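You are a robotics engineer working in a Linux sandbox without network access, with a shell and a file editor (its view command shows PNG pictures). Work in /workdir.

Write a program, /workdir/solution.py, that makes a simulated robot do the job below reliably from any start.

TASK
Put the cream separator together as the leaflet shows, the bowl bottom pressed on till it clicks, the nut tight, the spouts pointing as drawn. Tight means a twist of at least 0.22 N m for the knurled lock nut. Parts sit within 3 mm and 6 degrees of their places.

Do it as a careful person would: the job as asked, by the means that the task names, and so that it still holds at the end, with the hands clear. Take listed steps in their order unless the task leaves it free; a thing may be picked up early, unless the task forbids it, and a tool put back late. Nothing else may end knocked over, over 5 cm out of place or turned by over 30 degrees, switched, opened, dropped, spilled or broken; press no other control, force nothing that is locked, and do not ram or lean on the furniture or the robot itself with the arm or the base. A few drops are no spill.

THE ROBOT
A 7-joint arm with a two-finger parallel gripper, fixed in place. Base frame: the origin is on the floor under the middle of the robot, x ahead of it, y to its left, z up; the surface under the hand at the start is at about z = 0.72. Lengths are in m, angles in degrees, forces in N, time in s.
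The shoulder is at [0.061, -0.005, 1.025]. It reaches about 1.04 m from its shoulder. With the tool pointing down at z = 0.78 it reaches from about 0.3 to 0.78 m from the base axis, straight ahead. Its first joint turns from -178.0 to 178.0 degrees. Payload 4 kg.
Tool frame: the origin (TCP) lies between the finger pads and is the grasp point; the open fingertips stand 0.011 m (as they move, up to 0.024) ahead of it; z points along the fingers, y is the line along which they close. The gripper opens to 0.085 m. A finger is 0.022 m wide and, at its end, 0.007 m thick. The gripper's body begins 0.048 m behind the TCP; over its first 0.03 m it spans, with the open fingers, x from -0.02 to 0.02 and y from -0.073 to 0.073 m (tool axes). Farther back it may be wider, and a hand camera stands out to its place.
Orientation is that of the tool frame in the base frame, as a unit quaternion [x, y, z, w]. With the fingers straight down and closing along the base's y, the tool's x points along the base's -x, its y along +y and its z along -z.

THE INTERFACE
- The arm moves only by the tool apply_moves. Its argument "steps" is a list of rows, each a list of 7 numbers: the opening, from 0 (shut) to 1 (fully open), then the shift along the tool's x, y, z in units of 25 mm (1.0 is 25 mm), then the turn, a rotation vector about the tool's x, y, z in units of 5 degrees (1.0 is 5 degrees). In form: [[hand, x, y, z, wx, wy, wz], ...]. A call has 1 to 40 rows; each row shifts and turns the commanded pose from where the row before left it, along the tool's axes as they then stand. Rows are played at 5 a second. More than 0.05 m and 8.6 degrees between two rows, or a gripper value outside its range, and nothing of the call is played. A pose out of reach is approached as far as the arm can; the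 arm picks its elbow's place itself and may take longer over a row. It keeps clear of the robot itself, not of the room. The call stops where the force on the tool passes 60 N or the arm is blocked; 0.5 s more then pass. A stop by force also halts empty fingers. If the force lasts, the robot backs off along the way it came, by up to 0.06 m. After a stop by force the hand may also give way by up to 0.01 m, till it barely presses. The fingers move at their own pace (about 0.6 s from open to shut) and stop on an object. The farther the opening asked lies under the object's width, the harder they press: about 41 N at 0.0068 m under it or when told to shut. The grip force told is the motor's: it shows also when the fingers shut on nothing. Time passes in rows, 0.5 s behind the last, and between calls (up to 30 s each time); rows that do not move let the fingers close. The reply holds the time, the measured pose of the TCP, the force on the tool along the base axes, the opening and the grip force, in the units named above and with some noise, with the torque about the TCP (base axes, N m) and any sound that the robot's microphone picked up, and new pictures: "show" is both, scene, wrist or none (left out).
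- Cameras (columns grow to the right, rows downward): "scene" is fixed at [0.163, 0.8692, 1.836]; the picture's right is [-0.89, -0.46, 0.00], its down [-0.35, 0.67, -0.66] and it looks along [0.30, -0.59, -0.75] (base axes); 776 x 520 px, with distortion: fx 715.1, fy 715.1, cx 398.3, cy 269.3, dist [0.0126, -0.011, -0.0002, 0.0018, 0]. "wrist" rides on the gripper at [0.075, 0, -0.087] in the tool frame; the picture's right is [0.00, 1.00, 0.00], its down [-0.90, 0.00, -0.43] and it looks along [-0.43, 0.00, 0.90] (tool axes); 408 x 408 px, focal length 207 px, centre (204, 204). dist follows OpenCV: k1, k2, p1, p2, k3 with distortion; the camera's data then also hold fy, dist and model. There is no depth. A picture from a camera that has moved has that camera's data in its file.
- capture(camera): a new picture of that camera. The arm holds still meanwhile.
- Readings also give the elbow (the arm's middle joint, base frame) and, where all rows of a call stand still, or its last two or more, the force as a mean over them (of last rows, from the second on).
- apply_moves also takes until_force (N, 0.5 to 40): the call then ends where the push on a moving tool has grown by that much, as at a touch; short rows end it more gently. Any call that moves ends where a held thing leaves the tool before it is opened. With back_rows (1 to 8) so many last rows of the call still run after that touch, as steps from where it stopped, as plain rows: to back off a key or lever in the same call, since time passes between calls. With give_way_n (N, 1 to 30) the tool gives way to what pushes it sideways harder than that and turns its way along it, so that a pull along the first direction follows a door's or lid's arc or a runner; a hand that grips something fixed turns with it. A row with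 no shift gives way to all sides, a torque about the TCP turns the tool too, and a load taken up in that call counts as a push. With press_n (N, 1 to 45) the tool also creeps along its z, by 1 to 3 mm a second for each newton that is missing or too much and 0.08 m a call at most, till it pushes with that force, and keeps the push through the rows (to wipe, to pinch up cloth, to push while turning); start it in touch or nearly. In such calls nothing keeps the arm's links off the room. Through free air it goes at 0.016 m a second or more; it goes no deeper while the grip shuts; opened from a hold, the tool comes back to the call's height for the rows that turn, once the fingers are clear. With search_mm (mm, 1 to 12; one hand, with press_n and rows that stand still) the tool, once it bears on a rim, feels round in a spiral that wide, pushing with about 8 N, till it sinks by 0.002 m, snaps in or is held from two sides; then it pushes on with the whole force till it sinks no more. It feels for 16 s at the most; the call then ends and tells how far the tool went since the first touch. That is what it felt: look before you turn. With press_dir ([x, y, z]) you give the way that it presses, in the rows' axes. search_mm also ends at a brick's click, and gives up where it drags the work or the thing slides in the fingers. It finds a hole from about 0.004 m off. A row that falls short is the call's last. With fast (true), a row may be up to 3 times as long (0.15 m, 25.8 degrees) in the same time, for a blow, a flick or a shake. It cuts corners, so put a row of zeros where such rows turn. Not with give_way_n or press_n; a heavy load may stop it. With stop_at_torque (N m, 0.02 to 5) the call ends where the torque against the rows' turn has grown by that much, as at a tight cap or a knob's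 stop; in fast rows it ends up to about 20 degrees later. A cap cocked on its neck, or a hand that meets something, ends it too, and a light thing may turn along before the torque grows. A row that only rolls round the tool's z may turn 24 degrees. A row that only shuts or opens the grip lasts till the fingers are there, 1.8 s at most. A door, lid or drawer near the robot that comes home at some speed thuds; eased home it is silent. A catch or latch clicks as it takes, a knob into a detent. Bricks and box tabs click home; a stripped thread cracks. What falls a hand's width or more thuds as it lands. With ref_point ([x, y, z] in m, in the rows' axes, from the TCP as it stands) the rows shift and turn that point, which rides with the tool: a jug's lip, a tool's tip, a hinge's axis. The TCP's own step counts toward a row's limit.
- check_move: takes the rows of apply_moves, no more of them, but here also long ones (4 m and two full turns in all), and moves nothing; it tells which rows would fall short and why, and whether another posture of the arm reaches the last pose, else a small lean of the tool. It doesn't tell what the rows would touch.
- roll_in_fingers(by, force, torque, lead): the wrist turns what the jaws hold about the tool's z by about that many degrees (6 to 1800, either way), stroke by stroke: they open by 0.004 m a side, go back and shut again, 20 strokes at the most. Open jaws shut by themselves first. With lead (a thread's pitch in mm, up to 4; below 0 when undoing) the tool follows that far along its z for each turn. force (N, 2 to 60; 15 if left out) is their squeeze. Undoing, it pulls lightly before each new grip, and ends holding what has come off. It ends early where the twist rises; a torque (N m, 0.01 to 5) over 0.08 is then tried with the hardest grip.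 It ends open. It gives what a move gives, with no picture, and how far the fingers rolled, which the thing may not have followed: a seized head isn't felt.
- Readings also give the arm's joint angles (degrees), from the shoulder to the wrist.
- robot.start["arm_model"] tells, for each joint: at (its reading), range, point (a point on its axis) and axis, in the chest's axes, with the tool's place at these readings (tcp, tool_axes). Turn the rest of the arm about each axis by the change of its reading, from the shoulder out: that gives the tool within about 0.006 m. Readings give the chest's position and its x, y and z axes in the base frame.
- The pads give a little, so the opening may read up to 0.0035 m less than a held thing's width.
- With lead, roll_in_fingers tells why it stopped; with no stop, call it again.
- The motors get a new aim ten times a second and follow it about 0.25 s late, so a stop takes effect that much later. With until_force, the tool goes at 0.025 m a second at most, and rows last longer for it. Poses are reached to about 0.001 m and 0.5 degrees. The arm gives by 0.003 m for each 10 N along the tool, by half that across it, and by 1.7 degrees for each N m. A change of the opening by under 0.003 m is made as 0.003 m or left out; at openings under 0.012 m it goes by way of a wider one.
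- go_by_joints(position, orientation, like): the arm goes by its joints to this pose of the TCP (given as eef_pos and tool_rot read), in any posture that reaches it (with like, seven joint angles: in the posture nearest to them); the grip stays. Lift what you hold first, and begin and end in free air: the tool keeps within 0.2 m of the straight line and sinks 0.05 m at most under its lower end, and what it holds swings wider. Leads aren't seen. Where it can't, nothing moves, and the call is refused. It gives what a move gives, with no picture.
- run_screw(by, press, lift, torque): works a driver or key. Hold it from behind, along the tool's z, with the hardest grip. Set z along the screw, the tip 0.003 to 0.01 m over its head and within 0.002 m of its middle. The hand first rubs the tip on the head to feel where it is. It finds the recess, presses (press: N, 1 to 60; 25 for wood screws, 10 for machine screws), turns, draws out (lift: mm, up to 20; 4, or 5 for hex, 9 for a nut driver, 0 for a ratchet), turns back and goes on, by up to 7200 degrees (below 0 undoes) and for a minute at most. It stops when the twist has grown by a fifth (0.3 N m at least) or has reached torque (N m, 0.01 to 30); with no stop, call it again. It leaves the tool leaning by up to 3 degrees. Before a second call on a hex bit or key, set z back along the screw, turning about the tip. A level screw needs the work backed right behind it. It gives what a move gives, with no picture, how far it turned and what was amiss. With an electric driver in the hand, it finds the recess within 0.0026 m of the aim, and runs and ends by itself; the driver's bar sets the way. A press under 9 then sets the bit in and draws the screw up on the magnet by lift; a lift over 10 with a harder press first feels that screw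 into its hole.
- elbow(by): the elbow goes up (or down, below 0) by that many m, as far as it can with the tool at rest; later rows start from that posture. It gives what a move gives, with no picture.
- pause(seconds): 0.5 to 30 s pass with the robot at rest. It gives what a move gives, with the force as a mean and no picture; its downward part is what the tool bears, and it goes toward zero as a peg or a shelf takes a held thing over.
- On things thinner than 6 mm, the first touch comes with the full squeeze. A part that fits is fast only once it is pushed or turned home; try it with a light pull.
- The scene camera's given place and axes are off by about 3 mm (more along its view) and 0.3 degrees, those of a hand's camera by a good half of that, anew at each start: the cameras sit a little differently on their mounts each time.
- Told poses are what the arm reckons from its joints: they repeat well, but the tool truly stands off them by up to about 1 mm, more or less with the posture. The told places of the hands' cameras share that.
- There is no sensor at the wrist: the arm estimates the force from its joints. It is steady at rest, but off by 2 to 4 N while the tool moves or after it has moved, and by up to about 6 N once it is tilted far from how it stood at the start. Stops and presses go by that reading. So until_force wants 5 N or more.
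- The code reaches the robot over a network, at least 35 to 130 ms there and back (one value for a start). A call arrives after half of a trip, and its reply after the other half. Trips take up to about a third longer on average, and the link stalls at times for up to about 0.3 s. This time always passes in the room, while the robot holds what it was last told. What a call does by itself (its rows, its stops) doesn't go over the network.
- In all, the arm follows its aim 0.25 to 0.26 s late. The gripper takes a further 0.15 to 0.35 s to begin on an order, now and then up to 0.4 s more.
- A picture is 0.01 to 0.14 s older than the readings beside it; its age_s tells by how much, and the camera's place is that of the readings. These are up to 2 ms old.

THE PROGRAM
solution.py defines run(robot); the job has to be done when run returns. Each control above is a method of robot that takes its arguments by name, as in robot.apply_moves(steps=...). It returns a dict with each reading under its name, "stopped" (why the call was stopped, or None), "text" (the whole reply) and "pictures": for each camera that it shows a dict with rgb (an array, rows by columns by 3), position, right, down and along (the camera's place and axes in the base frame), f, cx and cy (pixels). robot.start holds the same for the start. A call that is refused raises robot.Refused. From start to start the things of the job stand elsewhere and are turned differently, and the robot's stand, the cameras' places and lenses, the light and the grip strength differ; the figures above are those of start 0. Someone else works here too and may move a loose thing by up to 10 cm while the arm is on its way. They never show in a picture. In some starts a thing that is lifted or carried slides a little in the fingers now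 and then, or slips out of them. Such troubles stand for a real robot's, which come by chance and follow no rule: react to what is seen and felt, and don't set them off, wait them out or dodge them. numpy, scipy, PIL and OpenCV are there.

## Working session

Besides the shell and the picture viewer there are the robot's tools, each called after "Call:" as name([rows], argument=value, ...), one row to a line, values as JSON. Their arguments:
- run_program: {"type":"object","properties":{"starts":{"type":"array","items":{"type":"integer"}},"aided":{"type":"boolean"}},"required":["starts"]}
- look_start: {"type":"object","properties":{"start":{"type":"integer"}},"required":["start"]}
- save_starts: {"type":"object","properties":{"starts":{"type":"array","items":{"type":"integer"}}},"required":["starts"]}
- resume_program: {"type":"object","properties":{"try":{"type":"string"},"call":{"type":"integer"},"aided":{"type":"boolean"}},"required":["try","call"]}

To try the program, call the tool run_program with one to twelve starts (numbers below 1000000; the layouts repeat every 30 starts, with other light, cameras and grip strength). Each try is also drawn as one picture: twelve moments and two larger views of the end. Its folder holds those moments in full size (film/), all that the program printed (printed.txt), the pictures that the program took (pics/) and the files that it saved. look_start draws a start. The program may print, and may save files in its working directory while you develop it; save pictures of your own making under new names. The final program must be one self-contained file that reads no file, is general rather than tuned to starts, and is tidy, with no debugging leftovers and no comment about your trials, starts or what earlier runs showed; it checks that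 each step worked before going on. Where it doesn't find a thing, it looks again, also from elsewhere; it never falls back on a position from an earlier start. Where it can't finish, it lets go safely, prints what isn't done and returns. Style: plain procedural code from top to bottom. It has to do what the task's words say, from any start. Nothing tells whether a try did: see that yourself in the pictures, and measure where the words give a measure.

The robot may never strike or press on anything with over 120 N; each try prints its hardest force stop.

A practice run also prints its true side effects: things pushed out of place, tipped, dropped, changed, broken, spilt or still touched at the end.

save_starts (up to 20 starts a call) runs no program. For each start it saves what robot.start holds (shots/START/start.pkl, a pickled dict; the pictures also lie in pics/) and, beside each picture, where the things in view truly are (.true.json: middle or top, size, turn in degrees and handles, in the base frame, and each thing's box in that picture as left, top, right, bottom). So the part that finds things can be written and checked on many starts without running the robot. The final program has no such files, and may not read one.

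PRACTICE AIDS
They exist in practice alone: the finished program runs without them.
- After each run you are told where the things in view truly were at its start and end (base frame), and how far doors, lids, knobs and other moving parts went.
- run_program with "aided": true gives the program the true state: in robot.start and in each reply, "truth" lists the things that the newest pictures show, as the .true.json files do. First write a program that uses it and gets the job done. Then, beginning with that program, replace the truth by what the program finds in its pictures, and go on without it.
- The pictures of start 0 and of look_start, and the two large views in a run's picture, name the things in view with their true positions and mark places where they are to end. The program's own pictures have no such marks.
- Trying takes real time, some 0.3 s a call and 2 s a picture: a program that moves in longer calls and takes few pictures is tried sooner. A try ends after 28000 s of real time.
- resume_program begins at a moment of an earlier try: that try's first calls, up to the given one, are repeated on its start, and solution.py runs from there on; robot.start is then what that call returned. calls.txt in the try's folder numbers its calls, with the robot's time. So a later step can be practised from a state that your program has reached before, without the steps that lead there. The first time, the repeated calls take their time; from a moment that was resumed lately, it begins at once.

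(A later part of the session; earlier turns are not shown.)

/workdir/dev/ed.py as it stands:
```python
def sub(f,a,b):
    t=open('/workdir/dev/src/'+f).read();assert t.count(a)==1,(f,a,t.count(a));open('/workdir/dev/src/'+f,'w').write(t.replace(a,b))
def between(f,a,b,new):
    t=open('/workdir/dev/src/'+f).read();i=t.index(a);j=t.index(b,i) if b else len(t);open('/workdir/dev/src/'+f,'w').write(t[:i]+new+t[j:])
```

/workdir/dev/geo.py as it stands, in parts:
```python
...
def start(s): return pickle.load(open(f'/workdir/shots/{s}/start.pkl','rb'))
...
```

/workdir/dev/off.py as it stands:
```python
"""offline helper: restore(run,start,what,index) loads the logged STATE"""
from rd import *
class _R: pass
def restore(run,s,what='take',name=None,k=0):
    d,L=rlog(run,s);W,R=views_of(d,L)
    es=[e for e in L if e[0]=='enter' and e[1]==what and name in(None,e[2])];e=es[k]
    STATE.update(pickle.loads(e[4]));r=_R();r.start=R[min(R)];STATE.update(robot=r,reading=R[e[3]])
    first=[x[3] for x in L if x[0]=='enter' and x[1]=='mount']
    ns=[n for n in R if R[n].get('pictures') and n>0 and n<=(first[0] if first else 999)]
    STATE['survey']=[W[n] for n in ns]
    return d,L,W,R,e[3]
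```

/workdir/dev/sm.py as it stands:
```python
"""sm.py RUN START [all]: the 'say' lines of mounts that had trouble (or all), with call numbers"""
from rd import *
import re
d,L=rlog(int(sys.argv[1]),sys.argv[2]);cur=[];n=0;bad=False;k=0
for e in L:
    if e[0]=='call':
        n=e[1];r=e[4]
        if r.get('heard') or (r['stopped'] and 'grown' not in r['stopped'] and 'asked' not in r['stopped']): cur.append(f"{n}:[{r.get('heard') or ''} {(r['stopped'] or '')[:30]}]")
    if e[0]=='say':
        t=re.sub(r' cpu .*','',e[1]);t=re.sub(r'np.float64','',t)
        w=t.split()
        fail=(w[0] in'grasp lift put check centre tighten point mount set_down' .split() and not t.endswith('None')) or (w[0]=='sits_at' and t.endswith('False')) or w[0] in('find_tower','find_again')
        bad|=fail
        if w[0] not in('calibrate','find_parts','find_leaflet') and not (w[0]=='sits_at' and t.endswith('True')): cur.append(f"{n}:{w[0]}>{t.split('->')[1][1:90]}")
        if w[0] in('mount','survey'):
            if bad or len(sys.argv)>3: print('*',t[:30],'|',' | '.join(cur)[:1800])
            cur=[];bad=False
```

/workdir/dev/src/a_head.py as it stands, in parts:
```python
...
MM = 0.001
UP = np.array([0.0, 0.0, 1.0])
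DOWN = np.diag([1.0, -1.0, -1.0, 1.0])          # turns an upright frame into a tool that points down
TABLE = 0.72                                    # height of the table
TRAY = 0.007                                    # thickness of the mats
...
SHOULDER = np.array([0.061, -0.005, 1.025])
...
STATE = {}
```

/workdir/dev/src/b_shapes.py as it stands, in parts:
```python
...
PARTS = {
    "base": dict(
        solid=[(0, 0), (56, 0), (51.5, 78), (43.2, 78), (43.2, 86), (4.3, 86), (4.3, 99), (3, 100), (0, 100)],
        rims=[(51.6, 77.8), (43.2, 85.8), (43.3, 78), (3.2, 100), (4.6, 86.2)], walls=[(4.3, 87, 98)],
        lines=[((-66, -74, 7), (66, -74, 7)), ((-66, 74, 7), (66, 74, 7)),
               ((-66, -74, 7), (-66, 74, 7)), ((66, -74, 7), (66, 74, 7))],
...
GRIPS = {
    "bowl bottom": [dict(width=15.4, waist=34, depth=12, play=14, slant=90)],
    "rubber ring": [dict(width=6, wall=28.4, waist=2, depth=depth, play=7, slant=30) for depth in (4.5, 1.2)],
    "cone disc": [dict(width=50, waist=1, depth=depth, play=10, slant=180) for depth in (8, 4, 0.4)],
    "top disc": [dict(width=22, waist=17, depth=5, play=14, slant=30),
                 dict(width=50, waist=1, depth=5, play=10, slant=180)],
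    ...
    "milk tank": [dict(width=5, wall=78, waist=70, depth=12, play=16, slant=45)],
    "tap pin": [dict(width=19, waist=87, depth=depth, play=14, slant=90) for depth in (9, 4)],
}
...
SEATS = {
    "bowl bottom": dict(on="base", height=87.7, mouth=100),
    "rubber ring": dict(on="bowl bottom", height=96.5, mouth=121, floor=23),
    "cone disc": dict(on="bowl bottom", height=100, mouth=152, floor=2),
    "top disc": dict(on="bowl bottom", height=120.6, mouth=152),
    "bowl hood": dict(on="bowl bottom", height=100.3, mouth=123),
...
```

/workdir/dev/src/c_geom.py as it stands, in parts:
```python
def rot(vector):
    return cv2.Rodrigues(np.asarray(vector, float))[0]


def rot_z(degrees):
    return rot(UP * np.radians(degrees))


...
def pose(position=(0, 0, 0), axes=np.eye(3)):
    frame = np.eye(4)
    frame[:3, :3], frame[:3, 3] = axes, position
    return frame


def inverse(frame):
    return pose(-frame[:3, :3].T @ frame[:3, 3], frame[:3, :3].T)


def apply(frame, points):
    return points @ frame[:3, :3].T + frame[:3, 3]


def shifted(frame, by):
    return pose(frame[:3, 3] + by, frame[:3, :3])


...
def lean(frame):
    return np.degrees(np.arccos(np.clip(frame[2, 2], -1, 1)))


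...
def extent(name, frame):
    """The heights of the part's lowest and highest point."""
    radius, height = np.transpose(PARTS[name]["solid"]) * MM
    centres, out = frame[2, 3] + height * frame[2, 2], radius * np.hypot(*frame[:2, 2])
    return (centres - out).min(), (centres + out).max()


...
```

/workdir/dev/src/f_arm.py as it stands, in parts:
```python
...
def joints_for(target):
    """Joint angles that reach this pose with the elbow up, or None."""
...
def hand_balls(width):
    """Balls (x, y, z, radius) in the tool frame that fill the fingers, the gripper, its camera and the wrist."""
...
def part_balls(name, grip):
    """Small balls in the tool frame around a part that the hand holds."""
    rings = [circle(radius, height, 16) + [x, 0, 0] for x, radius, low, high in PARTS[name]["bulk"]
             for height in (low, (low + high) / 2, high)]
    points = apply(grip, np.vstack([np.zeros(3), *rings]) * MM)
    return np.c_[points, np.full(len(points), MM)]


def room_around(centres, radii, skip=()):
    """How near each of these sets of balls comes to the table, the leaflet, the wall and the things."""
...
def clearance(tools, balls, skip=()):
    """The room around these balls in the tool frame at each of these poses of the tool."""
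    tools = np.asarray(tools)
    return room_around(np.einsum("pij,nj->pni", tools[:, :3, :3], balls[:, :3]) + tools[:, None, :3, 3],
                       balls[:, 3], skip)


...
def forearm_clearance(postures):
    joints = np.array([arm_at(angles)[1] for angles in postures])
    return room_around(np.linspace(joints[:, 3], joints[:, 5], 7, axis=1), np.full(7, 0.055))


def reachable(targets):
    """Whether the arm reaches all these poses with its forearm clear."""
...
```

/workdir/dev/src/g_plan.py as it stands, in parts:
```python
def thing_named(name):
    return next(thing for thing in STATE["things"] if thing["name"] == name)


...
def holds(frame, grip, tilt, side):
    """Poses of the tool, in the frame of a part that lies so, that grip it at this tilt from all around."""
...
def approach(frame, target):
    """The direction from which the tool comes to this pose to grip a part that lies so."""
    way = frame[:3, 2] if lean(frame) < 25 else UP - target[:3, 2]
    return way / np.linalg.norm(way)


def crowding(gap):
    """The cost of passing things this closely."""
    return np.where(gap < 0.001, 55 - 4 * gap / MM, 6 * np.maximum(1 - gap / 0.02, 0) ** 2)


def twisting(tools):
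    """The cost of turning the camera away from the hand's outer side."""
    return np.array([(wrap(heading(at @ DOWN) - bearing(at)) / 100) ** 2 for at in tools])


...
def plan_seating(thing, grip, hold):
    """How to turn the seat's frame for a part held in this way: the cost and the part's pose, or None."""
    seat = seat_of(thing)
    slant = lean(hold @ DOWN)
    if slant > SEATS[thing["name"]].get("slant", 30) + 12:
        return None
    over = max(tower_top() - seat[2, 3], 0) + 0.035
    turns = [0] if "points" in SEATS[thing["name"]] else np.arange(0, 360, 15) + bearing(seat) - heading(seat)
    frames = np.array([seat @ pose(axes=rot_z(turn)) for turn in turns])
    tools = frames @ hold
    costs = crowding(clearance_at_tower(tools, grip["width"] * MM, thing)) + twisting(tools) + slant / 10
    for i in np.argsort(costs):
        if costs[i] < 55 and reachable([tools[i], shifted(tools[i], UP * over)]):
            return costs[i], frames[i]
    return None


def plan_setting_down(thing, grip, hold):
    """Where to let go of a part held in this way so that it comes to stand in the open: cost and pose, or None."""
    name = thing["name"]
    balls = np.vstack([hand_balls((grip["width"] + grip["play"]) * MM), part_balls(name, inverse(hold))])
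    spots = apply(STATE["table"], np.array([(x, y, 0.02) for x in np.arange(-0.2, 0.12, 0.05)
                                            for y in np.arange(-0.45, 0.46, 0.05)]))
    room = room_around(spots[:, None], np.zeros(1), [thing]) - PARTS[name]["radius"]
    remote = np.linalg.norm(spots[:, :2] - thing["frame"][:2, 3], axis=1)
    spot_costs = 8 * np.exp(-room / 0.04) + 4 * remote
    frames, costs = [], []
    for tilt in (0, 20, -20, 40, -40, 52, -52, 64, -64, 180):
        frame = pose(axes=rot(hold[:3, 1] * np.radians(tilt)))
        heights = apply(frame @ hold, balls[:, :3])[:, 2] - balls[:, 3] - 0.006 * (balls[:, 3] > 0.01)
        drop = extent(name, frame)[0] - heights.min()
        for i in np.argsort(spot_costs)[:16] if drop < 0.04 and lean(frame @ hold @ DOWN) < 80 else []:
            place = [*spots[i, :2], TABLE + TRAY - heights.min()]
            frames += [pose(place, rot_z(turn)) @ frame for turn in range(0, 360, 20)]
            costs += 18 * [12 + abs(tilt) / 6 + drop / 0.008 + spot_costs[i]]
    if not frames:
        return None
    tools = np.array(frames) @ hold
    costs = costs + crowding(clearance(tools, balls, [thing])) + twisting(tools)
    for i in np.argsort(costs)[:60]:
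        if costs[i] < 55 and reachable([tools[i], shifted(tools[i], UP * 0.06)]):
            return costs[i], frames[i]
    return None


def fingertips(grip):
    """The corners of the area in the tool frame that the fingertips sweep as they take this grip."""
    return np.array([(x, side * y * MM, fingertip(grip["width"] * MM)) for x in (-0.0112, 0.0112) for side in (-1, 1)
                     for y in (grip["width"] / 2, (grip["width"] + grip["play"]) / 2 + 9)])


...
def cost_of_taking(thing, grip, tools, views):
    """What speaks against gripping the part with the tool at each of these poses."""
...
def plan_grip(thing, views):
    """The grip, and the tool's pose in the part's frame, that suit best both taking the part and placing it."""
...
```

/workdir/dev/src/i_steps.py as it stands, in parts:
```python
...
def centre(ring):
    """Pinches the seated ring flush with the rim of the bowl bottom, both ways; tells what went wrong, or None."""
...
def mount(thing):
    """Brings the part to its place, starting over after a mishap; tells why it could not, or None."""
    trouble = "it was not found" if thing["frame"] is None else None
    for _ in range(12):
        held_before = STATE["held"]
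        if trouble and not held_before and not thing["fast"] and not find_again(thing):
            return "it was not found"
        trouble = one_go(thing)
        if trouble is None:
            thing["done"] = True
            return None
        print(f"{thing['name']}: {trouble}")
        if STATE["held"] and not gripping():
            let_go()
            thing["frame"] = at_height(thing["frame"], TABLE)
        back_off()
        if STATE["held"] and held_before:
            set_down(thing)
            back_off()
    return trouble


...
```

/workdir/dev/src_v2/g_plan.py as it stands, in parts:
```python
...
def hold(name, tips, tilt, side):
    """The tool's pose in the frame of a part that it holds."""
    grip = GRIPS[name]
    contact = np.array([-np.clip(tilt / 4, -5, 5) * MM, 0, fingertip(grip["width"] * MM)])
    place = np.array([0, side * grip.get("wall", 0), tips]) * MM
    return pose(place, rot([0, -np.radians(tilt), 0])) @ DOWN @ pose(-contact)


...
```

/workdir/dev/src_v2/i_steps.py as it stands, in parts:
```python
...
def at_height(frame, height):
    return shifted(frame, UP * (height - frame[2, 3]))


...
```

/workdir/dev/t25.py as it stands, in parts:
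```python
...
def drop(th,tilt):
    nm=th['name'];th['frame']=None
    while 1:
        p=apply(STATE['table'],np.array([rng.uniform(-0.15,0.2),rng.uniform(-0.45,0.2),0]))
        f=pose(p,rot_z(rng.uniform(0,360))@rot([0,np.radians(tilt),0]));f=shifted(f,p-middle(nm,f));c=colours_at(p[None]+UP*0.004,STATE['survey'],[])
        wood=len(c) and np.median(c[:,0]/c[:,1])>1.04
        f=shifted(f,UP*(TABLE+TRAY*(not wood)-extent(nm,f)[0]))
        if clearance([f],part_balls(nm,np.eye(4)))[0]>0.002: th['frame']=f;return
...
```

```bash
cd /workdir/dev; cat > t26.py <<'E'
from t25 import *
nm='tap pin'
for run,s in [(21,18),(21,19),(21,20)]:
    d,L,W,R,n=restore(run,s,'mount',nm);th=thing_named(nm)
    for k in range(2):
        drop(th,90.);f=th['frame']
        if plan_grip(th,STATE['survey'])[0]: continue
        print(fmt(f),np.round(f[:3,2],2),fmt(thing_named('base')['frame']))
        op=sorted(((c,k,t,i) for k,g in enumerate(GRIPS[nm]) for t in (30,45,60,75,90,-45,-60,-75,-90) for i,c in enumerate(cost_of_taking(th,g,f@holds(f,g,t,1),STATE['survey']))))
        for c,k,t,i in op[:5]:
            g=GRIPS[nm][k];h=holds(f,g,t,1)[i];tg=f@h;a=joints_for(tg)
            print('  ',round(c),k,t,i,fmt(tg@DOWN),a is not None and forearm_clearance([a]).round(3),reachable([shifted(tg,approach(f,tg)*0.07)]),plan_seating(th,g,h) is not None,plan_setting_down(th,g,h) is not None)
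E
python3 t26.py
```

```text
(521.0,-190.9,736.6) l90.0 h51.9 [0.62 0.79 0.  ] (580.1,14.7,719.8) l0.1 h179.8
   3 1 -90 18 (574.7,-122.4,757.0) l0.0 h-128.1 [0.031] True False False
   4 1 -90 19 (577.5,-124.6,756.7) l10.0 h-128.1 [0.059] True False False
   7 0 -90 18 (574.7,-122.4,752.0) l0.0 h-128.1 [0.028] True False False
   69 1 90 1 (577.5,-124.6,756.7) l10.0 h51.9 [0.059] True False True
   81 1 75 1 (578.7,-123.2,756.9) l18.0 h53.2 [0.022] True True True
(716.8,87.0,729.6) l90.0 h-166.3 [-0.97 -0.24  0.  ] (529.6,114.6,721.1) l0.1 h-179.9
   7 1 -90 17 (633.1,62.9,749.7) l10.0 h13.7 [0.037] True False False
   106 1 90 35 (633.1,62.9,749.7) l10.0 h-166.3 [0.037] True False True
   115 1 -90 18 (632.2,66.4,750.0) l0.0 h13.7 [0.012] True False False
   118 0 -90 18 (632.2,66.4,745.0) l0.0 h13.7 [0.007] True False False
   152 1 -90 16 (633.9,59.6,748.8) l20.0 h13.7 [0.068] True False False
```

```bash
cd /workdir/dev; python3 - <<'E'
from ed import *
between('g_plan.py','def plan_setting_down','def fingertips','''def plan_setting_down(thing, grip, hold):
    """Where to let go of a part held in this way, in the open and if possible so that it comes to stand upright.

    Gives the cost and the part's pose, or None.
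    """
    name = thing["name"]
    balls = np.vstack([hand_balls((grip["width"] + grip["play"]) * MM), part_balls(name, inverse(hold))])
    spots = apply(STATE["table"], np.array([(x, y, 0.02) for x in np.arange(-0.2, 0.16, 0.05)
                                            for y in np.arange(-0.45, 0.46, 0.05)]))
    room = room_around(np.stack([spots, spots + UP * 0.2], 1), np.array([PARTS[name]["radius"] / 10, 0.04]), [thing])
    spot_costs = 8 * np.exp((PARTS[name]["radius"] - room) / 0.04)
    spot_costs += 4 * np.linalg.norm(spots - thing["frame"][:3, 3], axis=1)
    spot_costs += 20 * np.maximum(np.linalg.norm((spots - SHOULDER)[:, :2], axis=1) - 0.62, 0)
    postures = [(12 + abs(tilt) / 6, rot(hold[:3, 1] * np.radians(tilt))) for tilt in (0, 20, -20, 40, -40, 52, -52, 64, -64)]
    frames, costs = [], []
    for cost, axes in postures + [(42, thing["frame"][:3, :3])]:
        heights = apply(pose(axes=axes) @ hold, balls[:, :3])[:, 2] - balls[:, 3] - 0.006 * (balls[:, 3] > 0.01)
        drop = extent(name, pose(axes=axes))[0] - heights.min()
        for i in np.argsort(spot_costs)[:16] if drop < 0.04 and lean(pose(axes=axes) @ hold @ DOWN) < 80 else []:
            frames += [pose([*spots[i, :2], TABLE + TRAY - heights.min()], rot_z(turn) @ axes) for turn in range(0, 360, 20)]
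            costs += 18 * [cost + drop / 0.008 + spot_costs[i]]
    if not frames:
        return None
    tools = np.array(frames) @ hold
    costs = costs + crowding(clearance(tools, balls, [thing])) + twisting(tools)
    for i in np.argsort(costs)[:300]:
        if costs[i] < 55 and reachable([tools[i], shifted(tools[i], UP * 0.06)]):
            return costs[i], frames[i]
    return None


''')
sub('g_plan.py','np.array([PARTS[name]["radius"] / 10, 0.04])','np.array([0, 0.04])')
sub('b_shapes.py','for depth in (4.5, 1.2)]','for depth in (4.5, 1.2, -0.6)]')
sub('b_shapes.py','for depth in (8, 4, 0.4)]','for depth in (8, 4, 0.4, -1.5)]')
sub('b_shapes.py','''"tap pin": [dict(width=19, waist=87, depth=depth, play=14, slant=90) for depth in (9, 4)],''','''"tap pin": [dict(width=19, waist=87, depth=depth, play=14, slant=90) for depth in (9, 4)] + [
        dict(width=8, waist=30, depth=4, play=16, slant=120)],''')
sub('b_shapes.py','''"bowl bottom": [dict(width=15.4, waist=34, depth=12, play=14, slant=90)],''','''"bowl bottom": [dict(width=15.4, waist=waist, depth=depth, play=14, slant=120)
                    for waist, depth in ((34, 12), (45, 5))],''')
sub('g_plan.py','''    if slant > SEATS[thing["name"]].get("slant", 30) + 12:
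        return None
''','''    if slant > SEATS[thing["name"]].get("slant", 30) + 12:
        return None
''')
E
(python3 t25.py "cone disc:160" "rubber ring:0" "cone disc:0" "float:180" "bowl hood:180" "lock nut:0" > a.txt & python3 t25.py "tap pin:90" "tap pin:90" "bowl bottom:110" "bowl bottom:110" "top disc:125" > b.txt; wait); cat a.txt b.txt
```

```text
cone disc:160 25>sd64/71 29>sd64/71 27>sd64/71 25>sd64/71 5>sd160/5 25>sd64/71 27>sd64/71 29>sd64/71 32>sd64/71 25>sd64/71 3s
rubber ring:0 0>seat0 0>seat0 10>seat10 0>seat0 10>seat10 0>seat0 0>seat0 0>seat0 20>seat20 20>seat20 1s
cone disc:0 20>seat20 20>seat20 0>seat0 0>seat0 0>seat0 0>seat0 0>seat0 15>seat15 0>seat0 0>seat0 1s
float:180 45>sd64/71 60>sd64/56 NONE[[0.666, 0.444, 0.737] [(6, 'base'), (6, 'bowl bottom')] 233 g0 t-90] 60>sd64/56 60>sd64/56 60>sd64/56 45>sd64/71 45>sd64/71 60>sd64/56 45>sd64/71 1s
bowl hood:180 45>sd64/71 45>sd64/71 45>sd64/71 45>sd64/71 45>sd64/71 45>sd64/71 45>sd64/71 45>sd64/71 45>sd64/71 45>sd64/71 1s
lock nut:0 0>seat0 0>seat0 0>seat0 0>seat0 0>seat0 0>seat0 10>seat10 10>seat10 20>seat20 NONE[[0.496, -0.036, 0.727] [(5, 'skim milk spout'), (95, 'base')] 14 g2 t75] 2s
tap pin:90 10>sd20/70 15>seat75 0>sd40/50 30>seat60 15>seat75 0>sd20/70 NONE[[0.39, 0.057, 0.73] [(47, 'base'), (101, 'skim milk spout')] 2 g1 t-75] 15>seat75 15>sd0/75 NONE[[0.729, 0.187, 0.73] [(22, 'base'), (60, 'bowl bottom')] 0 g1 t90] 2s
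tap pin:90 30>seat60 10>sd20/70 10>sd20/70 15>seat75 10>sd20/70 30>seat60 15>seat75 15>sd0/75 30>seat60 15>seat75 3s
bowl bottom:110 35>sd0/75 11>sd40/65 36>sd0/75 36>sd0/75 22>sd20/70 11>sd40/65 10>sd52/68 36>sd0/75 20>sd20/70 35>sd0/75 7s
bowl bottom:110 36>sd0/75 36>sd0/75 5>sd40/65 36>sd0/75 51>sd20/40 35>sd0/75 20>sd40/50 40>sd0/75 13>sd52/68 35>sd0/75 5s
top disc:125 NONE[[0.426, -0.146, 0.749] [(17, 'skim milk spout'), (110, 'base')] 12 g1 t-75] 10>sd52/68 20>sd40/65 10>sd64/71 20>sd40/65 20>sd40/65 36>sd20/70 20>sd40/65 10>sd52/68 NONE[[0.762, 0.525, 0.742] [(12, 'base'), (12, 'bowl bottom')] 8 g1 t-90] 1s
```

```bash
cd /workdir/dev; cat > t26.py <<'E'
from t25 import *
nm='tap pin'
for run,s in [(21,18),(21,19),(21,20),(20,3),(20,4)]:
    d,L,W,R,n=restore(run,s,'mount',nm);th=thing_named(nm)
    for k in range(2):
        drop(th,90.);f=th['frame']
        if s not in(3,4) or plan_grip(th,STATE['survey'])[0]: continue
        print(fmt(f),np.round(f[:3,2],2),fmt(thing_named('base')['frame']))
        op=sorted(((c,k,t,i) for k,g in enumerate(GRIPS[nm]) for t in (30,45,60,75,90,-45,-60,-75,-90) for i,c in enumerate(cost_of_taking(th,g,f@holds(f,g,t,1),STATE['survey']))))
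        for c,k,t,i in op[:7]:
            g=GRIPS[nm][k];h=holds(f,g,t,1)[i];tg=f@h;a=joints_for(tg)
            print('  ',round(c),k,t,i,fmt(tg@DOWN),a is not None and forearm_clearance([a]).round(3),reachable([shifted(tg,approach(f,tg)*0.07)]),plan_seating(th,g,h) is not None,plan_setting_down(th,g,h) is not None)
print(STATE['robot'].start['arm_model']['range'])
E
python3 t26.py
```

```text
(390.4,57.4,729.6) l90.0 h-165.2 [-0.97 -0.26  0.  ] (530.0,64.9,720.1) l0.1 h179.9
   2 1 -75 18 (304.6,34.6,750.3) l15.0 h14.8 False False True True
   3 1 -60 18 (300.6,33.6,749.8) l30.0 h14.8 False False True True
   3 1 90 0 (306.3,35.1,750.0) l0.0 h-165.2 False False False True
   5 2 -45 18 (350.8,46.9,747.7) l45.0 h14.8 False False False True
   5 1 -45 18 (295.8,32.3,747.6) l45.0 h14.8 False False True True
   5 1 75 0 (304.6,34.6,750.3) l15.0 h-165.2 False False True True
   5 2 75 0 (359.6,49.2,750.4) l15.0 h-165.2 False False False True
(728.5,187.1,729.6) l90.0 h-53.1 [ 0.6 -0.8  0. ] (629.6,114.8,719.8) l0.1 h-179.8
   0 1 90 0 (780.8,117.5,750.0) l0.0 h-53.1 False False False True
   2 1 75 0 (781.9,116.1,750.3) l15.0 h-53.1 False False True True
   2 2 75 0 (747.7,161.6,750.4) l15.0 h-53.1 False False False True
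   3 1 90 35 (783.7,119.7,749.7) l10.0 h-53.1 False False False True
   3 1 -90 18 (780.8,117.5,750.0) l0.0 h126.9 False False False True
   3 1 -75 18 (781.9,116.1,750.3) l15.0 h126.9 False False True True
   3 1 60 0 (784.4,112.8,749.8) l30.0 h-53.1 False False True True
[[-175.0, 175.0], [-126.0, 126.0], [-175.0, 175.0], [2.0, 145.0], [-175.0, 175.0], [-117.0, 117.0], [-175.0, 175.0]]
```

```bash
cd /workdir/dev; python3 - <<'E'
from ed import *
sub('b_shapes.py','''"tap pin": [dict(width=19, waist=87, depth=depth, play=14, slant=90) for depth in (9, 4)] + [
        dict(width=8, waist=30, depth=4, play=16, slant=120)],''','''"tap pin": [dict(width=width, waist=waist, depth=depth, play=play, slant=120)
                for width, waist, depth, play in ((19, 87, 9, 14), (19, 87, 4, 14), (19, 87, 2, 6), (8, 30, 4, 14))],''')
sub('i_steps.py','''            thing["frame"] = at_height(thing["frame"], TABLE)
''','''            thing["frame"] = at_height(thing["frame"], TABLE)
''')
E
./build.sh hook.py
```

```text
(no output)
```

Call:
run_program(starts=[6,11,12,14,15,16,17,22,23,24], aided=true)

```text
start 6: the program ran to its end; ended at 894 s after 454 calls; force stops 0; side effects: none; picture: runs/022_start6/film.png
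truly, at the start (base frame, m): separator base middle [0.53, 0.015, 0.77], turned -90.0 degrees; rubber ring middle [0.394, 0.283, 0.737], turned -89.0 degrees; cone disc middle [0.392, 0.364, 0.743], turned -89.0 degrees; cone disc middle [0.477, 0.204, 0.743], turned -89.0 degrees; cone disc middle [0.475, 0.285, 0.743], turned -89.0 degrees; cone disc middle [0.473, 0.366, 0.743], turned -89.0 degrees; cone disc middle [0.559, 0.206, 0.743], turned -89.0 degrees; cone disc middle [0.557, 0.287, 0.743], turned -89.0 degrees; top disc middle [0.369, 0.503, 0.731], turned 67.0 degrees; bowl hood middle [0.64, 0.208, 0.75], turned -89.0 degrees; skim milk spout middle [0.44, -0.208, 0.765], turned -86.0 degrees; cream spout middle [0.449, -0.451, 0.741], turned -9.0 degrees; float chamber middle [0.613, -0.195, 0.744], turned -86.0 degrees; float middle [0.558, 0.485, 0.733], turned 171.0 degrees; milk tank middle [0.693, -0.408, 0.766], turned -76.0 degrees; tap pin middle [0.43, 0.436, 0.776], turned -89.0 degrees
truly, at the end (base frame, m): separator base middle [0.53, 0.015, 0.77], turned -90.0 degrees; skim milk spout middle [0.529, 0.049, 0.836], turned 180.0 degrees; cream spout middle [0.497, 0.016, 0.882], turned -90.0 degrees; float chamber middle [0.53, 0.016, 0.907], turned -69.0 degrees; milk tank middle [0.531, 0.015, 0.959], turned -60.0 degrees; tap pin middle [0.53, 0.015, 0.974], turned -131.0 degrees
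The separator is put together.

start 11: the program ran to its end; ended at 915 s after 471 calls; force stops 0; side effects: none; picture: runs/022_start11/film.png
truly, at the start (base frame, m): separator base middle [0.63, 0.065, 0.77], turned -90.0 degrees; rubber ring middle [0.482, 0.335, 0.737], turned -90.0 degrees; cone disc middle [0.482, 0.416, 0.743], turned -90.0 degrees; cone disc middle [0.562, 0.254, 0.743], turned -90.0 degrees; cone disc middle [0.563, 0.335, 0.743], turned -90.0 degrees; cone disc middle [0.563, 0.416, 0.743], turned -90.0 degrees; cone disc middle [0.644, 0.253, 0.743], turned -90.0 degrees; cone disc middle [0.645, 0.334, 0.743], turned -90.0 degrees; top disc middle [0.73, 0.382, 0.738], turned -81.0 degrees; bowl hood middle [0.467, 0.11, 0.743], turned 35.0 degrees; skim milk spout middle [0.523, -0.118, 0.765], turned -89.0 degrees; cream spout middle [0.471, -0.326, 0.741], turned -176.0 degrees; float chamber middle [0.696, -0.114, 0.744], turned -89.0 degrees; float middle [0.436, 0.527, 0.734], turned 162.0 degrees; milk tank middle [0.762, -0.33, 0.766], turned 88.0 degrees; tap pin middle [0.523, 0.487, 0.776], turned -90.0 degrees
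truly, at the end (base frame, m): separator base middle [0.63, 0.065, 0.77], turned -90.0 degrees; skim milk spout middle [0.629, 0.098, 0.836], turned -178.0 degrees; cream spout middle [0.597, 0.065, 0.882], turned -91.0 degrees; float chamber middle [0.632, 0.065, 0.907], turned -67.0 degrees; milk tank middle [0.632, 0.065, 0.959], turned 113.0 degrees; tap pin middle [0.631, 0.065, 0.974], turned -124.0 degrees
The separator is put together.

start 12: the program ran to its end; ended at 1025 s after 498 calls; force stops 0; side effects: none; picture: runs/022_start12/film.png
truly, at the start (base frame, m): separator base middle [0.68, 0.015, 0.77], turned -90.0 degrees; rubber ring middle [0.528, 0.278, 0.737], turned -90.0 degrees; cone disc middle [0.528, 0.359, 0.743], turned -90.0 degrees; cone disc middle [0.609, 0.197, 0.743], turned -90.0 degrees; cone disc middle [0.609, 0.278, 0.743], turned -90.0 degrees; cone disc middle [0.609, 0.359, 0.743], turned -90.0 degrees; cone disc middle [0.691, 0.197, 0.743], turned -90.0 degrees; cone disc middle [0.691, 0.278, 0.743], turned -90.0 degrees; top disc middle [0.599, 0.51, 0.731], turned 38.0 degrees; bowl hood middle [0.516, -0.035, 0.743], turned 33.0 degrees; skim milk spout middle [0.582, -0.185, 0.765], turned -93.0 degrees; cream spout middle [0.5, -0.381, 0.741], turned 9.0 degrees; float chamber middle [0.755, -0.194, 0.744], turned -93.0 degrees; float middle [0.782, 0.421, 0.735], turned 81.0 degrees; milk tank middle [0.725, -0.424, 0.768], turned -113.0 degrees; tap pin middle [0.568, 0.43, 0.776], turned -90.0 degrees
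truly, at the end (base frame, m): separator base middle [0.68, 0.015, 0.77], turned -90.0 degrees; skim milk spout middle [0.68, 0.048, 0.836], turned 179.0 degrees; cream spout middle [0.646, 0.015, 0.882], turned -89.0 degrees; float chamber middle [0.68, 0.016, 0.907], turned -59.0 degrees; milk tank middle [0.681, 0.016, 0.959], turned -53.0 degrees; tap pin middle [0.681, 0.016, 0.974], turned -133.0 degrees
bowl hood: it is not where it was
The separator is put together.

start 14: the program ran to its end; ended at 1075 s after 514 calls; force stops 0; side effects: none; picture: runs/022_start14/film.png
truly, at the start (base frame, m): separator base middle [0.68, 0.015, 0.77], turned -90.0 degrees; rubber ring middle [0.528, 0.278, 0.737], turned -90.0 degrees; cone disc middle [0.528, 0.359, 0.743], turned -90.0 degrees; cone disc middle [0.609, 0.197, 0.743], turned -90.0 degrees; cone disc middle [0.609, 0.278, 0.743], turned -90.0 degrees; cone disc middle [0.609, 0.359, 0.743], turned -90.0 degrees; cone disc middle [0.691, 0.197, 0.743], turned -90.0 degrees; cone disc middle [0.691, 0.278, 0.743], turned -90.0 degrees; top disc middle [0.541, 0.081, 0.731], turned -141.0 degrees; bowl hood middle [0.845, -0.056, 0.743], turned -174.0 degrees; skim milk spout middle [0.508, -0.109, 0.76], turned -161.0 degrees; cream spout middle [0.533, -0.46, 0.739], turned -19.0 degrees; float chamber middle [0.754, -0.183, 0.744], turned -90.0 degrees; float middle [0.785, 0.453, 0.735], turned -112.0 degrees; milk tank middle [0.731, -0.371, 0.768], turned 105.0 degrees; tap pin middle [0.568, 0.43, 0.776], turned -90.0 degrees
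truly, at the end (base frame, m): separator base middle [0.68, 0.015, 0.77], turned -90.0 degrees; skim milk spout middle [0.681, 0.048, 0.836], turned -179.0 degrees; cream spout middle [0.649, 0.014, 0.882], turned -90.0 degrees; float chamber middle [0.683, 0.013, 0.907], turned -30.0 degrees; milk tank middle [0.683, 0.015, 0.959], turned 80.0 degrees; tap pin middle [0.683, 0.014, 0.974], turned -136.0 degrees
bowl bottom: stopped in row 3: the held thing left the tool; the commanded pose is now the measured one
float chamber: stopped in row 4: the held thing left the tool; the commanded pose is now the measured one
The separator is put together.

start 15: the program ran to its end; ended at 1011 s after 532 calls; force stops 0; side effects: none; picture: runs/022_start15/film.png
truly, at the start (base frame, m): separator base middle [0.58, -0.035, 0.77], turned -90.0 degrees; rubber ring middle [0.421, 0.228, 0.737], turned -88.0 degrees; cone disc middle [0.419, 0.309, 0.743], turned -88.0 degrees; cone disc middle [0.505, 0.15, 0.743], turned -88.0 degrees; cone disc middle [0.502, 0.231, 0.743], turned -88.0 degrees; cone disc middle [0.5, 0.312, 0.743], turned -88.0 degrees; cone disc middle [0.587, 0.153, 0.743], turned -88.0 degrees; cone disc middle [0.584, 0.234, 0.743], turned -88.0 degrees; top disc middle [0.643, 0.428, 0.736], turned -24.0 degrees; bowl hood middle [0.425, 0.101, 0.75], turned -119.0 degrees; skim milk spout middle [0.499, -0.206, 0.765], turned -97.0 degrees; cream spout middle [0.451, -0.354, 0.741], turned 173.0 degrees; float chamber middle [0.671, -0.226, 0.744], turned -97.0 degrees; float middle [0.555, 0.409, 0.735], turned -113.0 degrees; milk tank middle [0.643, -0.484, 0.767], turned 38.0 degrees; tap pin middle [0.456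, 0.382, 0.776], turned -88.0 degrees
truly, at the end (base frame, m): separator base middle [0.58, -0.035, 0.77], turned -90.0 degrees; skim milk spout middle [0.58, -0.003, 0.836], turned -180.0 degrees; cream spout middle [0.547, -0.035, 0.882], turned -90.0 degrees; float chamber middle [0.58, -0.035, 0.907], turned -86.0 degrees; milk tank middle [0.58, -0.035, 0.959], turned 106.0 degrees; tap pin middle [0.58, -0.034, 0.974], turned -136.0 degrees
top disc: the fingers missed it
lock nut: it is not in the hand
lock nut: stopped in row 3: the held thing left the tool; the commanded pose is now the measured one
The separator is put together.

start 16: the program ran to its end; ended at 998 s after 499 calls; force stops 0; side effects: none; picture: runs/022_start16/film.png
truly, at the start (base frame, m): separator base middle [0.43, 0.215, 0.77], turned -90.0 degrees; rubber ring middle [0.278, 0.478, 0.737], turned -90.0 degrees; cone disc middle [0.278, 0.559, 0.743], turned -90.0 degrees; cone disc middle [0.359, 0.397, 0.743], turned -90.0 degrees; cone disc middle [0.359, 0.478, 0.743], turned -90.0 degrees; cone disc middle [0.359, 0.559, 0.743], turned -90.0 degrees; cone disc middle [0.441, 0.397, 0.743], turned -90.0 degrees; cone disc middle [0.441, 0.478, 0.743], turned -90.0 degrees; top disc middle [0.55, 0.556, 0.738], turned -148.0 degrees; bowl hood middle [0.608, 0.203, 0.743], turned -24.0 degrees; skim milk spout middle [0.34, 0.038, 0.765], turned -90.0 degrees; cream spout middle [0.293, -0.17, 0.741], turned -96.0 degrees; float chamber middle [0.637, 0.049, 0.737], turned 111.0 degrees; float middle [0.513, 0.731, 0.728], turned -31.0 degrees; milk tank middle [0.539, -0.2, 0.767], turned -117.0 degrees; tap pin middle [0.318, 0.63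, 0.776], turned -90.0 degrees
truly, at the end (base frame, m): separator base middle [0.43, 0.215, 0.77], turned -90.0 degrees; skim milk spout middle [0.43, 0.25, 0.836], turned -180.0 degrees; cream spout middle [0.396, 0.217, 0.882], turned -89.0 degrees; float chamber middle [0.429, 0.218, 0.907], turned 142.0 degrees; milk tank middle [0.43, 0.217, 0.959], turned -68.0 degrees; tap pin middle [0.43, 0.217, 0.974], turned -133.0 degrees; grey draining board middle [0.409, -0.054, 0.723], turned -90.0 degrees
lock nut: the held thing left the tool; the commanded pose is now the measured one
lock nut: the held thing left the tool; the commanded pose is now the measured one
The separator is put together.

start 17: the program ran to its end; ended at 918 s after 464 calls; force stops 0; side effects: none; picture: runs/022_start17/film.png
truly, at the start (base frame, m): separator base middle [0.63, -0.035, 0.77], turned -90.0 degrees; rubber ring middle [0.477, 0.231, 0.737], turned -91.0 degrees; cone disc middle [0.477, 0.312, 0.743], turned -91.0 degrees; cone disc middle [0.557, 0.149, 0.743], turned -91.0 degrees; cone disc middle [0.558, 0.23, 0.743], turned -91.0 degrees; cone disc middle [0.558, 0.311, 0.743], turned -91.0 degrees; cone disc middle [0.639, 0.148, 0.743], turned -91.0 degrees; cone disc middle [0.64, 0.229, 0.743], turned -91.0 degrees; top disc middle [0.534, 0.454, 0.731], turned -136.0 degrees; bowl hood middle [0.458, -0.067, 0.743], turned -48.0 degrees; skim milk spout middle [0.547, -0.23, 0.765], turned -94.0 degrees; cream spout middle [0.47, -0.447, 0.741], turned -15.0 degrees; float chamber middle [0.91, -0.155, 0.737], turned 13.0 degrees; float middle [0.743, 0.376, 0.735], turned 37.0 degrees; milk tank middle [0.671, -0.504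, 0.767], turned -9.0 degrees; tap pin middle [0.518, 0.383, 0.776], turned -91.0 degrees
truly, at the end (base frame, m): separator base middle [0.63, -0.035, 0.77], turned -90.0 degrees; skim milk spout middle [0.63, -0.002, 0.836], turned -180.0 degrees; cream spout middle [0.597, -0.035, 0.882], turned -90.0 degrees; float chamber middle [0.63, -0.035, 0.907], turned 28.0 degrees; milk tank middle [0.629, -0.035, 0.959], turned 62.0 degrees; tap pin middle [0.629, -0.035, 0.974], turned -138.0 degrees
The separator is put together.

start 22: the program ran to its end; ended at 943 s after 494 calls; force stops 0; side effects: none; picture: runs/022_start22/film.png
truly, at the start (base frame, m): separator base middle [0.58, 0.015, 0.77], turned -90.0 degrees; rubber ring middle [0.414, 0.281, 0.737], turned -86.0 degrees; cone disc middle [0.409, 0.362, 0.743], turned -86.0 degrees; cone disc middle [0.5, 0.205, 0.743], turned -86.0 degrees; cone disc middle [0.495, 0.286, 0.743], turned -86.0 degrees; cone disc middle [0.49, 0.367, 0.743], turned -86.0 degrees; cone disc middle [0.582, 0.211, 0.743], turned -86.0 degrees; cone disc middle [0.577, 0.291, 0.743], turned -86.0 degrees; top disc middle [0.572, 0.372, 0.748], turned -86.0 degrees; bowl hood middle [0.674, 0.393, 0.75], turned 15.0 degrees; skim milk spout middle [0.484, -0.18, 0.765], turned -91.0 degrees; cream spout middle [0.436, -0.354, 0.741], turned -99.0 degrees; float chamber middle [0.657, -0.184, 0.744], turned -91.0 degrees; float middle [0.573, 0.5, 0.732], turned -17.0 degrees; milk tank middle [0.663, -0.421, 0.768], turned -45.0 degrees; tap pin middle [0.445, 0.435, 0.776], turned -86.0 degrees
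truly, at the end (base frame, m): separator base middle [0.58, 0.015, 0.77], turned -90.0 degrees; skim milk spout middle [0.578, 0.048, 0.836], turned -178.0 degrees; cream spout middle [0.547, 0.015, 0.882], turned -89.0 degrees; float chamber middle [0.58, 0.014, 0.907], turned -74.0 degrees; milk tank middle [0.58, 0.014, 0.959], turned -1.0 degrees; tap pin middle [0.579, 0.014, 0.974], turned -129.0 degrees
lock nut: it is not where it was
The separator is put together.

start 23: the program ran to its end; ended at 2340 s after 802 calls; force stops 0; side effects: none; picture: runs/022_start23/film.png
truly, at the start (base frame, m): separator base middle [0.58, 0.115, 0.77], turned -90.0 degrees; rubber ring middle [0.419, 0.37, 0.737], turned -85.0 degrees; cone disc middle [0.412, 0.451, 0.743], turned -85.0 degrees; cone disc middle [0.507, 0.297, 0.743], turned -85.0 degrees; cone disc middle [0.5, 0.377, 0.743], turned -85.0 degrees; cone disc middle [0.492, 0.458, 0.743], turned -85.0 degrees; cone disc middle [0.589, 0.304, 0.743], turned -85.0 degrees; cone disc middle [0.581, 0.385, 0.743], turned -85.0 degrees; top disc middle [0.454, 0.207, 0.731], turned 51.0 degrees; bowl hood middle [0.567, 0.581, 0.748], turned 54.0 degrees; skim milk spout middle [0.465, -0.093, 0.765], turned -86.0 degrees; cream spout middle [0.434, -0.34, 0.741], turned -76.0 degrees; float chamber middle [0.639, -0.081, 0.744], turned -86.0 degrees; float middle [0.686, 0.476, 0.735], turned -160.0 degrees; milk tank middle [0.657, -0.259, 0.768], turned 70.0 degrees; tap pin middle [0.445, 0.525, 0.776], turned -85.0 degrees
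truly, at the end (base frame, m): separator base middle [0.58, 0.115, 0.77], turned -90.0 degrees; rubber ring middle [0.58, 0.115, 0.818], turned -162.0 degrees; bowl hood middle [0.58, 0.115, 0.843], turned -8.0 degrees; skim milk spout middle [0.465, -0.093, 0.765], turned -86.0 degrees; cream spout middle [0.434, -0.34, 0.741], turned -76.0 degrees; float chamber middle [0.639, -0.081, 0.744], turned -86.0 degrees; float middle [0.686, 0.476, 0.735], turned -160.0 degrees; milk tank middle [0.657, -0.259, 0.768], turned 70.0 degrees; tap pin middle [0.445, 0.525, 0.776], turned -85.0 degrees; bowl bottom middle [0.58, 0.115, 0.842], turned -155.0 degrees; knurled lock nut middle [0.58, 0.115, 0.872], turned 8.0 degrees; grey draining board middle [0.541, -0.18, 0.723], turned -86.0 degrees
lock nut: it does not sit right
lock nut: it did not get tight
lock nut: it is not where it was
lock nut: there is no room for the hand
lock nut: there is no room for the hand
lock nut: there is no way to grip it
lock nut: there is no way to grip it
lock nut: it is not where it was
lock nut: it is not where it was
lock nut: it is not where it was
lock nut: it is not where it was
lock nut: it is not where it was
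Not done: lock nut, skim milk spout, cream spout, float chamber, float, milk tank, tap pin (it is not where it was).

start 24: the program ran to its end; ended at 1351 s after 660 calls; force stops 0; side effects: none; picture: runs/022_start24/film.png
truly, at the start (base frame, m): separator base middle [0.63, 0.115, 0.77], turned -90.0 degrees; rubber ring middle [0.479, 0.385, 0.737], turned -93.0 degrees; cone disc middle [0.483, 0.466, 0.743], turned -93.0 degrees; cone disc middle [0.556, 0.301, 0.743], turned -93.0 degrees; cone disc middle [0.56, 0.382, 0.743], turned -93.0 degrees; cone disc middle [0.563, 0.462, 0.743], turned -93.0 degrees; cone disc middle [0.638, 0.297, 0.743], turned -93.0 degrees; cone disc middle [0.642, 0.378, 0.743], turned -93.0 degrees; top disc middle [0.426, 0.309, 0.736], turned -176.0 degrees; bowl hood middle [0.799, 0.116, 0.743], turned -89.0 degrees; skim milk spout middle [0.534, -0.07, 0.765], turned -87.0 degrees; cream spout middle [0.458, -0.257, 0.741], turned -7.0 degrees; float chamber middle [0.707, -0.062, 0.744], turned -87.0 degrees; float middle [0.744, 0.553, 0.735], turned 42.0 degrees; milk tank middle [0.664, -0.309, 0.768], turned -77.0 degrees; tap pin middle [0.526, 0.535, 0.776], turned -93.0 degrees
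truly, at the end (base frame, m): separator base middle [0.63, 0.115, 0.77], turned -90.0 degrees; skim milk spout middle [0.63, 0.148, 0.836], turned -179.0 degrees; cream spout middle [0.597, 0.114, 0.882], turned -89.0 degrees; float chamber middle [0.63, 0.114, 0.907], turned -76.0 degrees; float middle [0.49, -0.137, 0.735], turned 134.0 degrees; milk tank middle [0.664, -0.309, 0.768], turned -77.0 degrees; tap pin middle [0.526, 0.535, 0.776], turned -93.0 degrees; grey draining board middle [0.608, -0.159, 0.723], turned -87.0 degrees
top disc: the held thing left the tool; the commanded pose is now the measured one
lock nut: the separator was not found
lock nut: the separator was not found
float: the held thing left the tool; the commanded pose is now the measured one
float: it was set down to be taken anew
float: it was set down to be taken anew
float: it is not where it was
float: refused: it found no way there; nothing moved
float: refused: it found no way there; nothing moved
float: refused: it found no way there; nothing moved
float: refused: it found no way there; nothing moved
float: refused: it found no way there; nothing moved
float: refused: it found no way there; nothing moved
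float: refused: it found no way there; nothing moved
float: refused: it found no way there; nothing moved
Not done: float, milk tank, tap pin (refused: it found no way there; nothing moved).
```

```bash
cd /workdir/dev; python3 sm.py 22 23 | grep "lock nut" | cut -c1-700; python3 rd.py 22 23 | awk '/plan_grip lock nut/{c=1} c' | grep -v "fit bowl" | sed -e 's/mean force=\[[^]]*\]//' | awk '/put lock nut/{c=1} c' | head -42 | cut -c1-200
```

```text
* mount lock nut -> it is not wh | 279:plan_grip>w32 d1 (-2.4,-2.8,29.6)l20.0h50 | 283:plan_grip>w32 d1 (-2.1,-2.5,29.8)l20.0h50 | 288:grasp>None | 291:lift>None | 299:[thud ] | 299:put>None | 302:sits_at>False | 314:sits_at>False | 314:check>it does not sit right | 324:sits_at>False | 324:candidates>[] | 324:candidates>[] | 332:candidates>[(0.71, '(726.0,153.1,719.6)l7.4h1')] | 332:candidates>[(0.28, '(730.7,153.6,734.8)l59.8h1')] | 332:find_again>True | 332:plan_grip>w32 d1 (1.7,-0.3,29.5)l0.0h-10 | 335:plan_grip>w32 d4.5 (0.0,-0.0,26.0)l0.0h180 | 340:grasp>None | 343:lift>None | 352:put>None | 355:check>None | 369:tighten>it did not get tight | 379:sits_at>False | 379:candidates>[] | 379:
  # put lock nut -> None cpu 1.8
300 apply t487 (576.8,108.7,937.1) l19.5 h17.4 F[1, 2, -1] w42.5/0  
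301 apply t488 (576.2,108.8,942.3) l19.4 h17.4 F[0, 2, -1] w42.5/0  
    fit lock nut v[302] q0.24 (578.7,110.5,876.7) l0.0 h179.9 d[0.6, -0.8, -0.3] 
    fit lock nut v[302] q0.19 (576.3,113.3,878.0) l0.6 h179.9 d[-1.7, 2.0, 1.0] 
    fit lock nut v[302] q0.23 (576.3,115.8,878.2) l5.2 h-179.8 d[-1.7, 4.5, 1.2] 
  # sits_at lock nut -> False cpu 0.1
303 go_by t491 (450.6,82.5,929.1) l20.0 h12.8 F[3, 2, -1] w42.5/0  
305 go_by t494 (561.3,4.2,929.3) l9.8 h1.2 F[0, 2, -1] w42.5/0  
307 go_by t496 (561.0,4.8,959.8) l9.9 h1.3 F[2, 1, -1] w42.5/0  
308 go_by t498 (617.3,120.1,959.4) l0.2 h12.6 F[0, 0, 1] w42.5/0  
309 go_by t499 (616.9,119.6,928.5) l0.2 h12.6 F[1, 2, 0] w42.5/0  
311 go_by t501 (616.4,119.4,960.3) l0.3 h12.6 F[1, 0, -2] w42.5/0  
312 go_by t503 (516.4,200.0,959.9) l10.1 h24.1 F[1, 0, 0] w42.5/0  
313 go_by t504 (517.0,200.4,928.8) l10.0 h24.1 F[2, 2, 1] w42.5/0  
    fit lock nut v[304, 306, 310, 314] q0.11 (577.9,111.4,877.0) l0.1 h179.9 d[-0.2, 0.0, -0.0] 
    fit lock nut v[304, 306, 310, 314] q0.11 (577.8,111.3,877.0) l1.2 h179.9 d[-0.2, -0.1, -0.0] 
    fit lock nut v[304, 306, 310, 314] q0.18 (579.3,116.9,867.7) l4.3 h179.9 d[1.2, 5.5, -9.3] 
  # sits_at lock nut -> False cpu 0.3
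  # check lock nut -> it does not sit right cpu 0.7
315 apply t507 (516.5,200.0,969.0) l10.1 h24.1 F[0, 2, -1] w42.5/0  
316 apply t508 (516.8,200.2,969.0) l10.1 h24.1 F[0, 1, -1] w85.3/0   
317 go_by t510 (451.4,83.0,931.8) l20.0 h12.7 F[2, 2, -1] w85.3/0  
319 go_by t513 (561.6,4.9,931.5) l9.9 h1.2 F[1, 1, -1] w85.3/0  
321 go_by t516 (616.8,120.4,931.6) l0.1 h12.9 F[0, 0, 0] w85.3/0  
323 go_by t519 (516.7,200.3,931.2) l9.8 h24.1 F[4, -1, 1] w85.3/0  
    fit lock nut v[318, 320, 322, 324] q0.09 (577.8,111.2,877.9) l0.0 h179.9 d[-0.2, -0.1, 0.9] 
    fit lock nut v[318, 320, 322, 324] q0.09 (578.0,111.2,878.1) l1.5 h179.9 d[-0.0, -0.1, 1.1] 
    fit lock nut v[318, 320, 322, 324] q0.15 (579.6,116.4,871.9) l2.7 h179.9 d[1.5, 5.0, -5.1] 
  # sits_at lock nut -> False cpu 0.3
  # candidates lock nut -> [] cpu 1.0
  # candidates lock nut -> [] cpu 1.3
325 go_by t525 (453.1,87.5,930.5) l19.9 h13.4 F[2, 3, -2] w85.3/0  
327 go_by t528 (563.5,9.9,929.8) l10.2 h1.8 F[1, 2, 0] w85.3/0  
329 go_by t531 (618.3,126.4,929.6) l0.3 h13.4 F[1, 1, 2] w85.3/0  
331 go_by t534 (517.4,205.4,929.9) l10.0 h24.9 F[2, 0, 0] w85.3/0  
  # candidates lock nut -> [(0.71, '(726.0,153.1,719.6)l7.4h1')] cpu 3.5
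  # candidates lock nut -> [(0.28, '(730.7,153.6,734.8)l59.8h1')] cpu 3.8
  # find_again lock nut -> True cpu 13.1
  # plan_grip lock nut -> w32 d1 (1.7,-0.3,29.5)l0.0h-10 cpu 0.7
333 apply t546 (517.6,205.5,929.9) l9.9 h24.8 F[2, 0, 0] w42.5/0   
334 go_by t549 (713.9,149.2,830.8) l7.3 h-9.2 F[0, 2, 0] w42.5/0  
```

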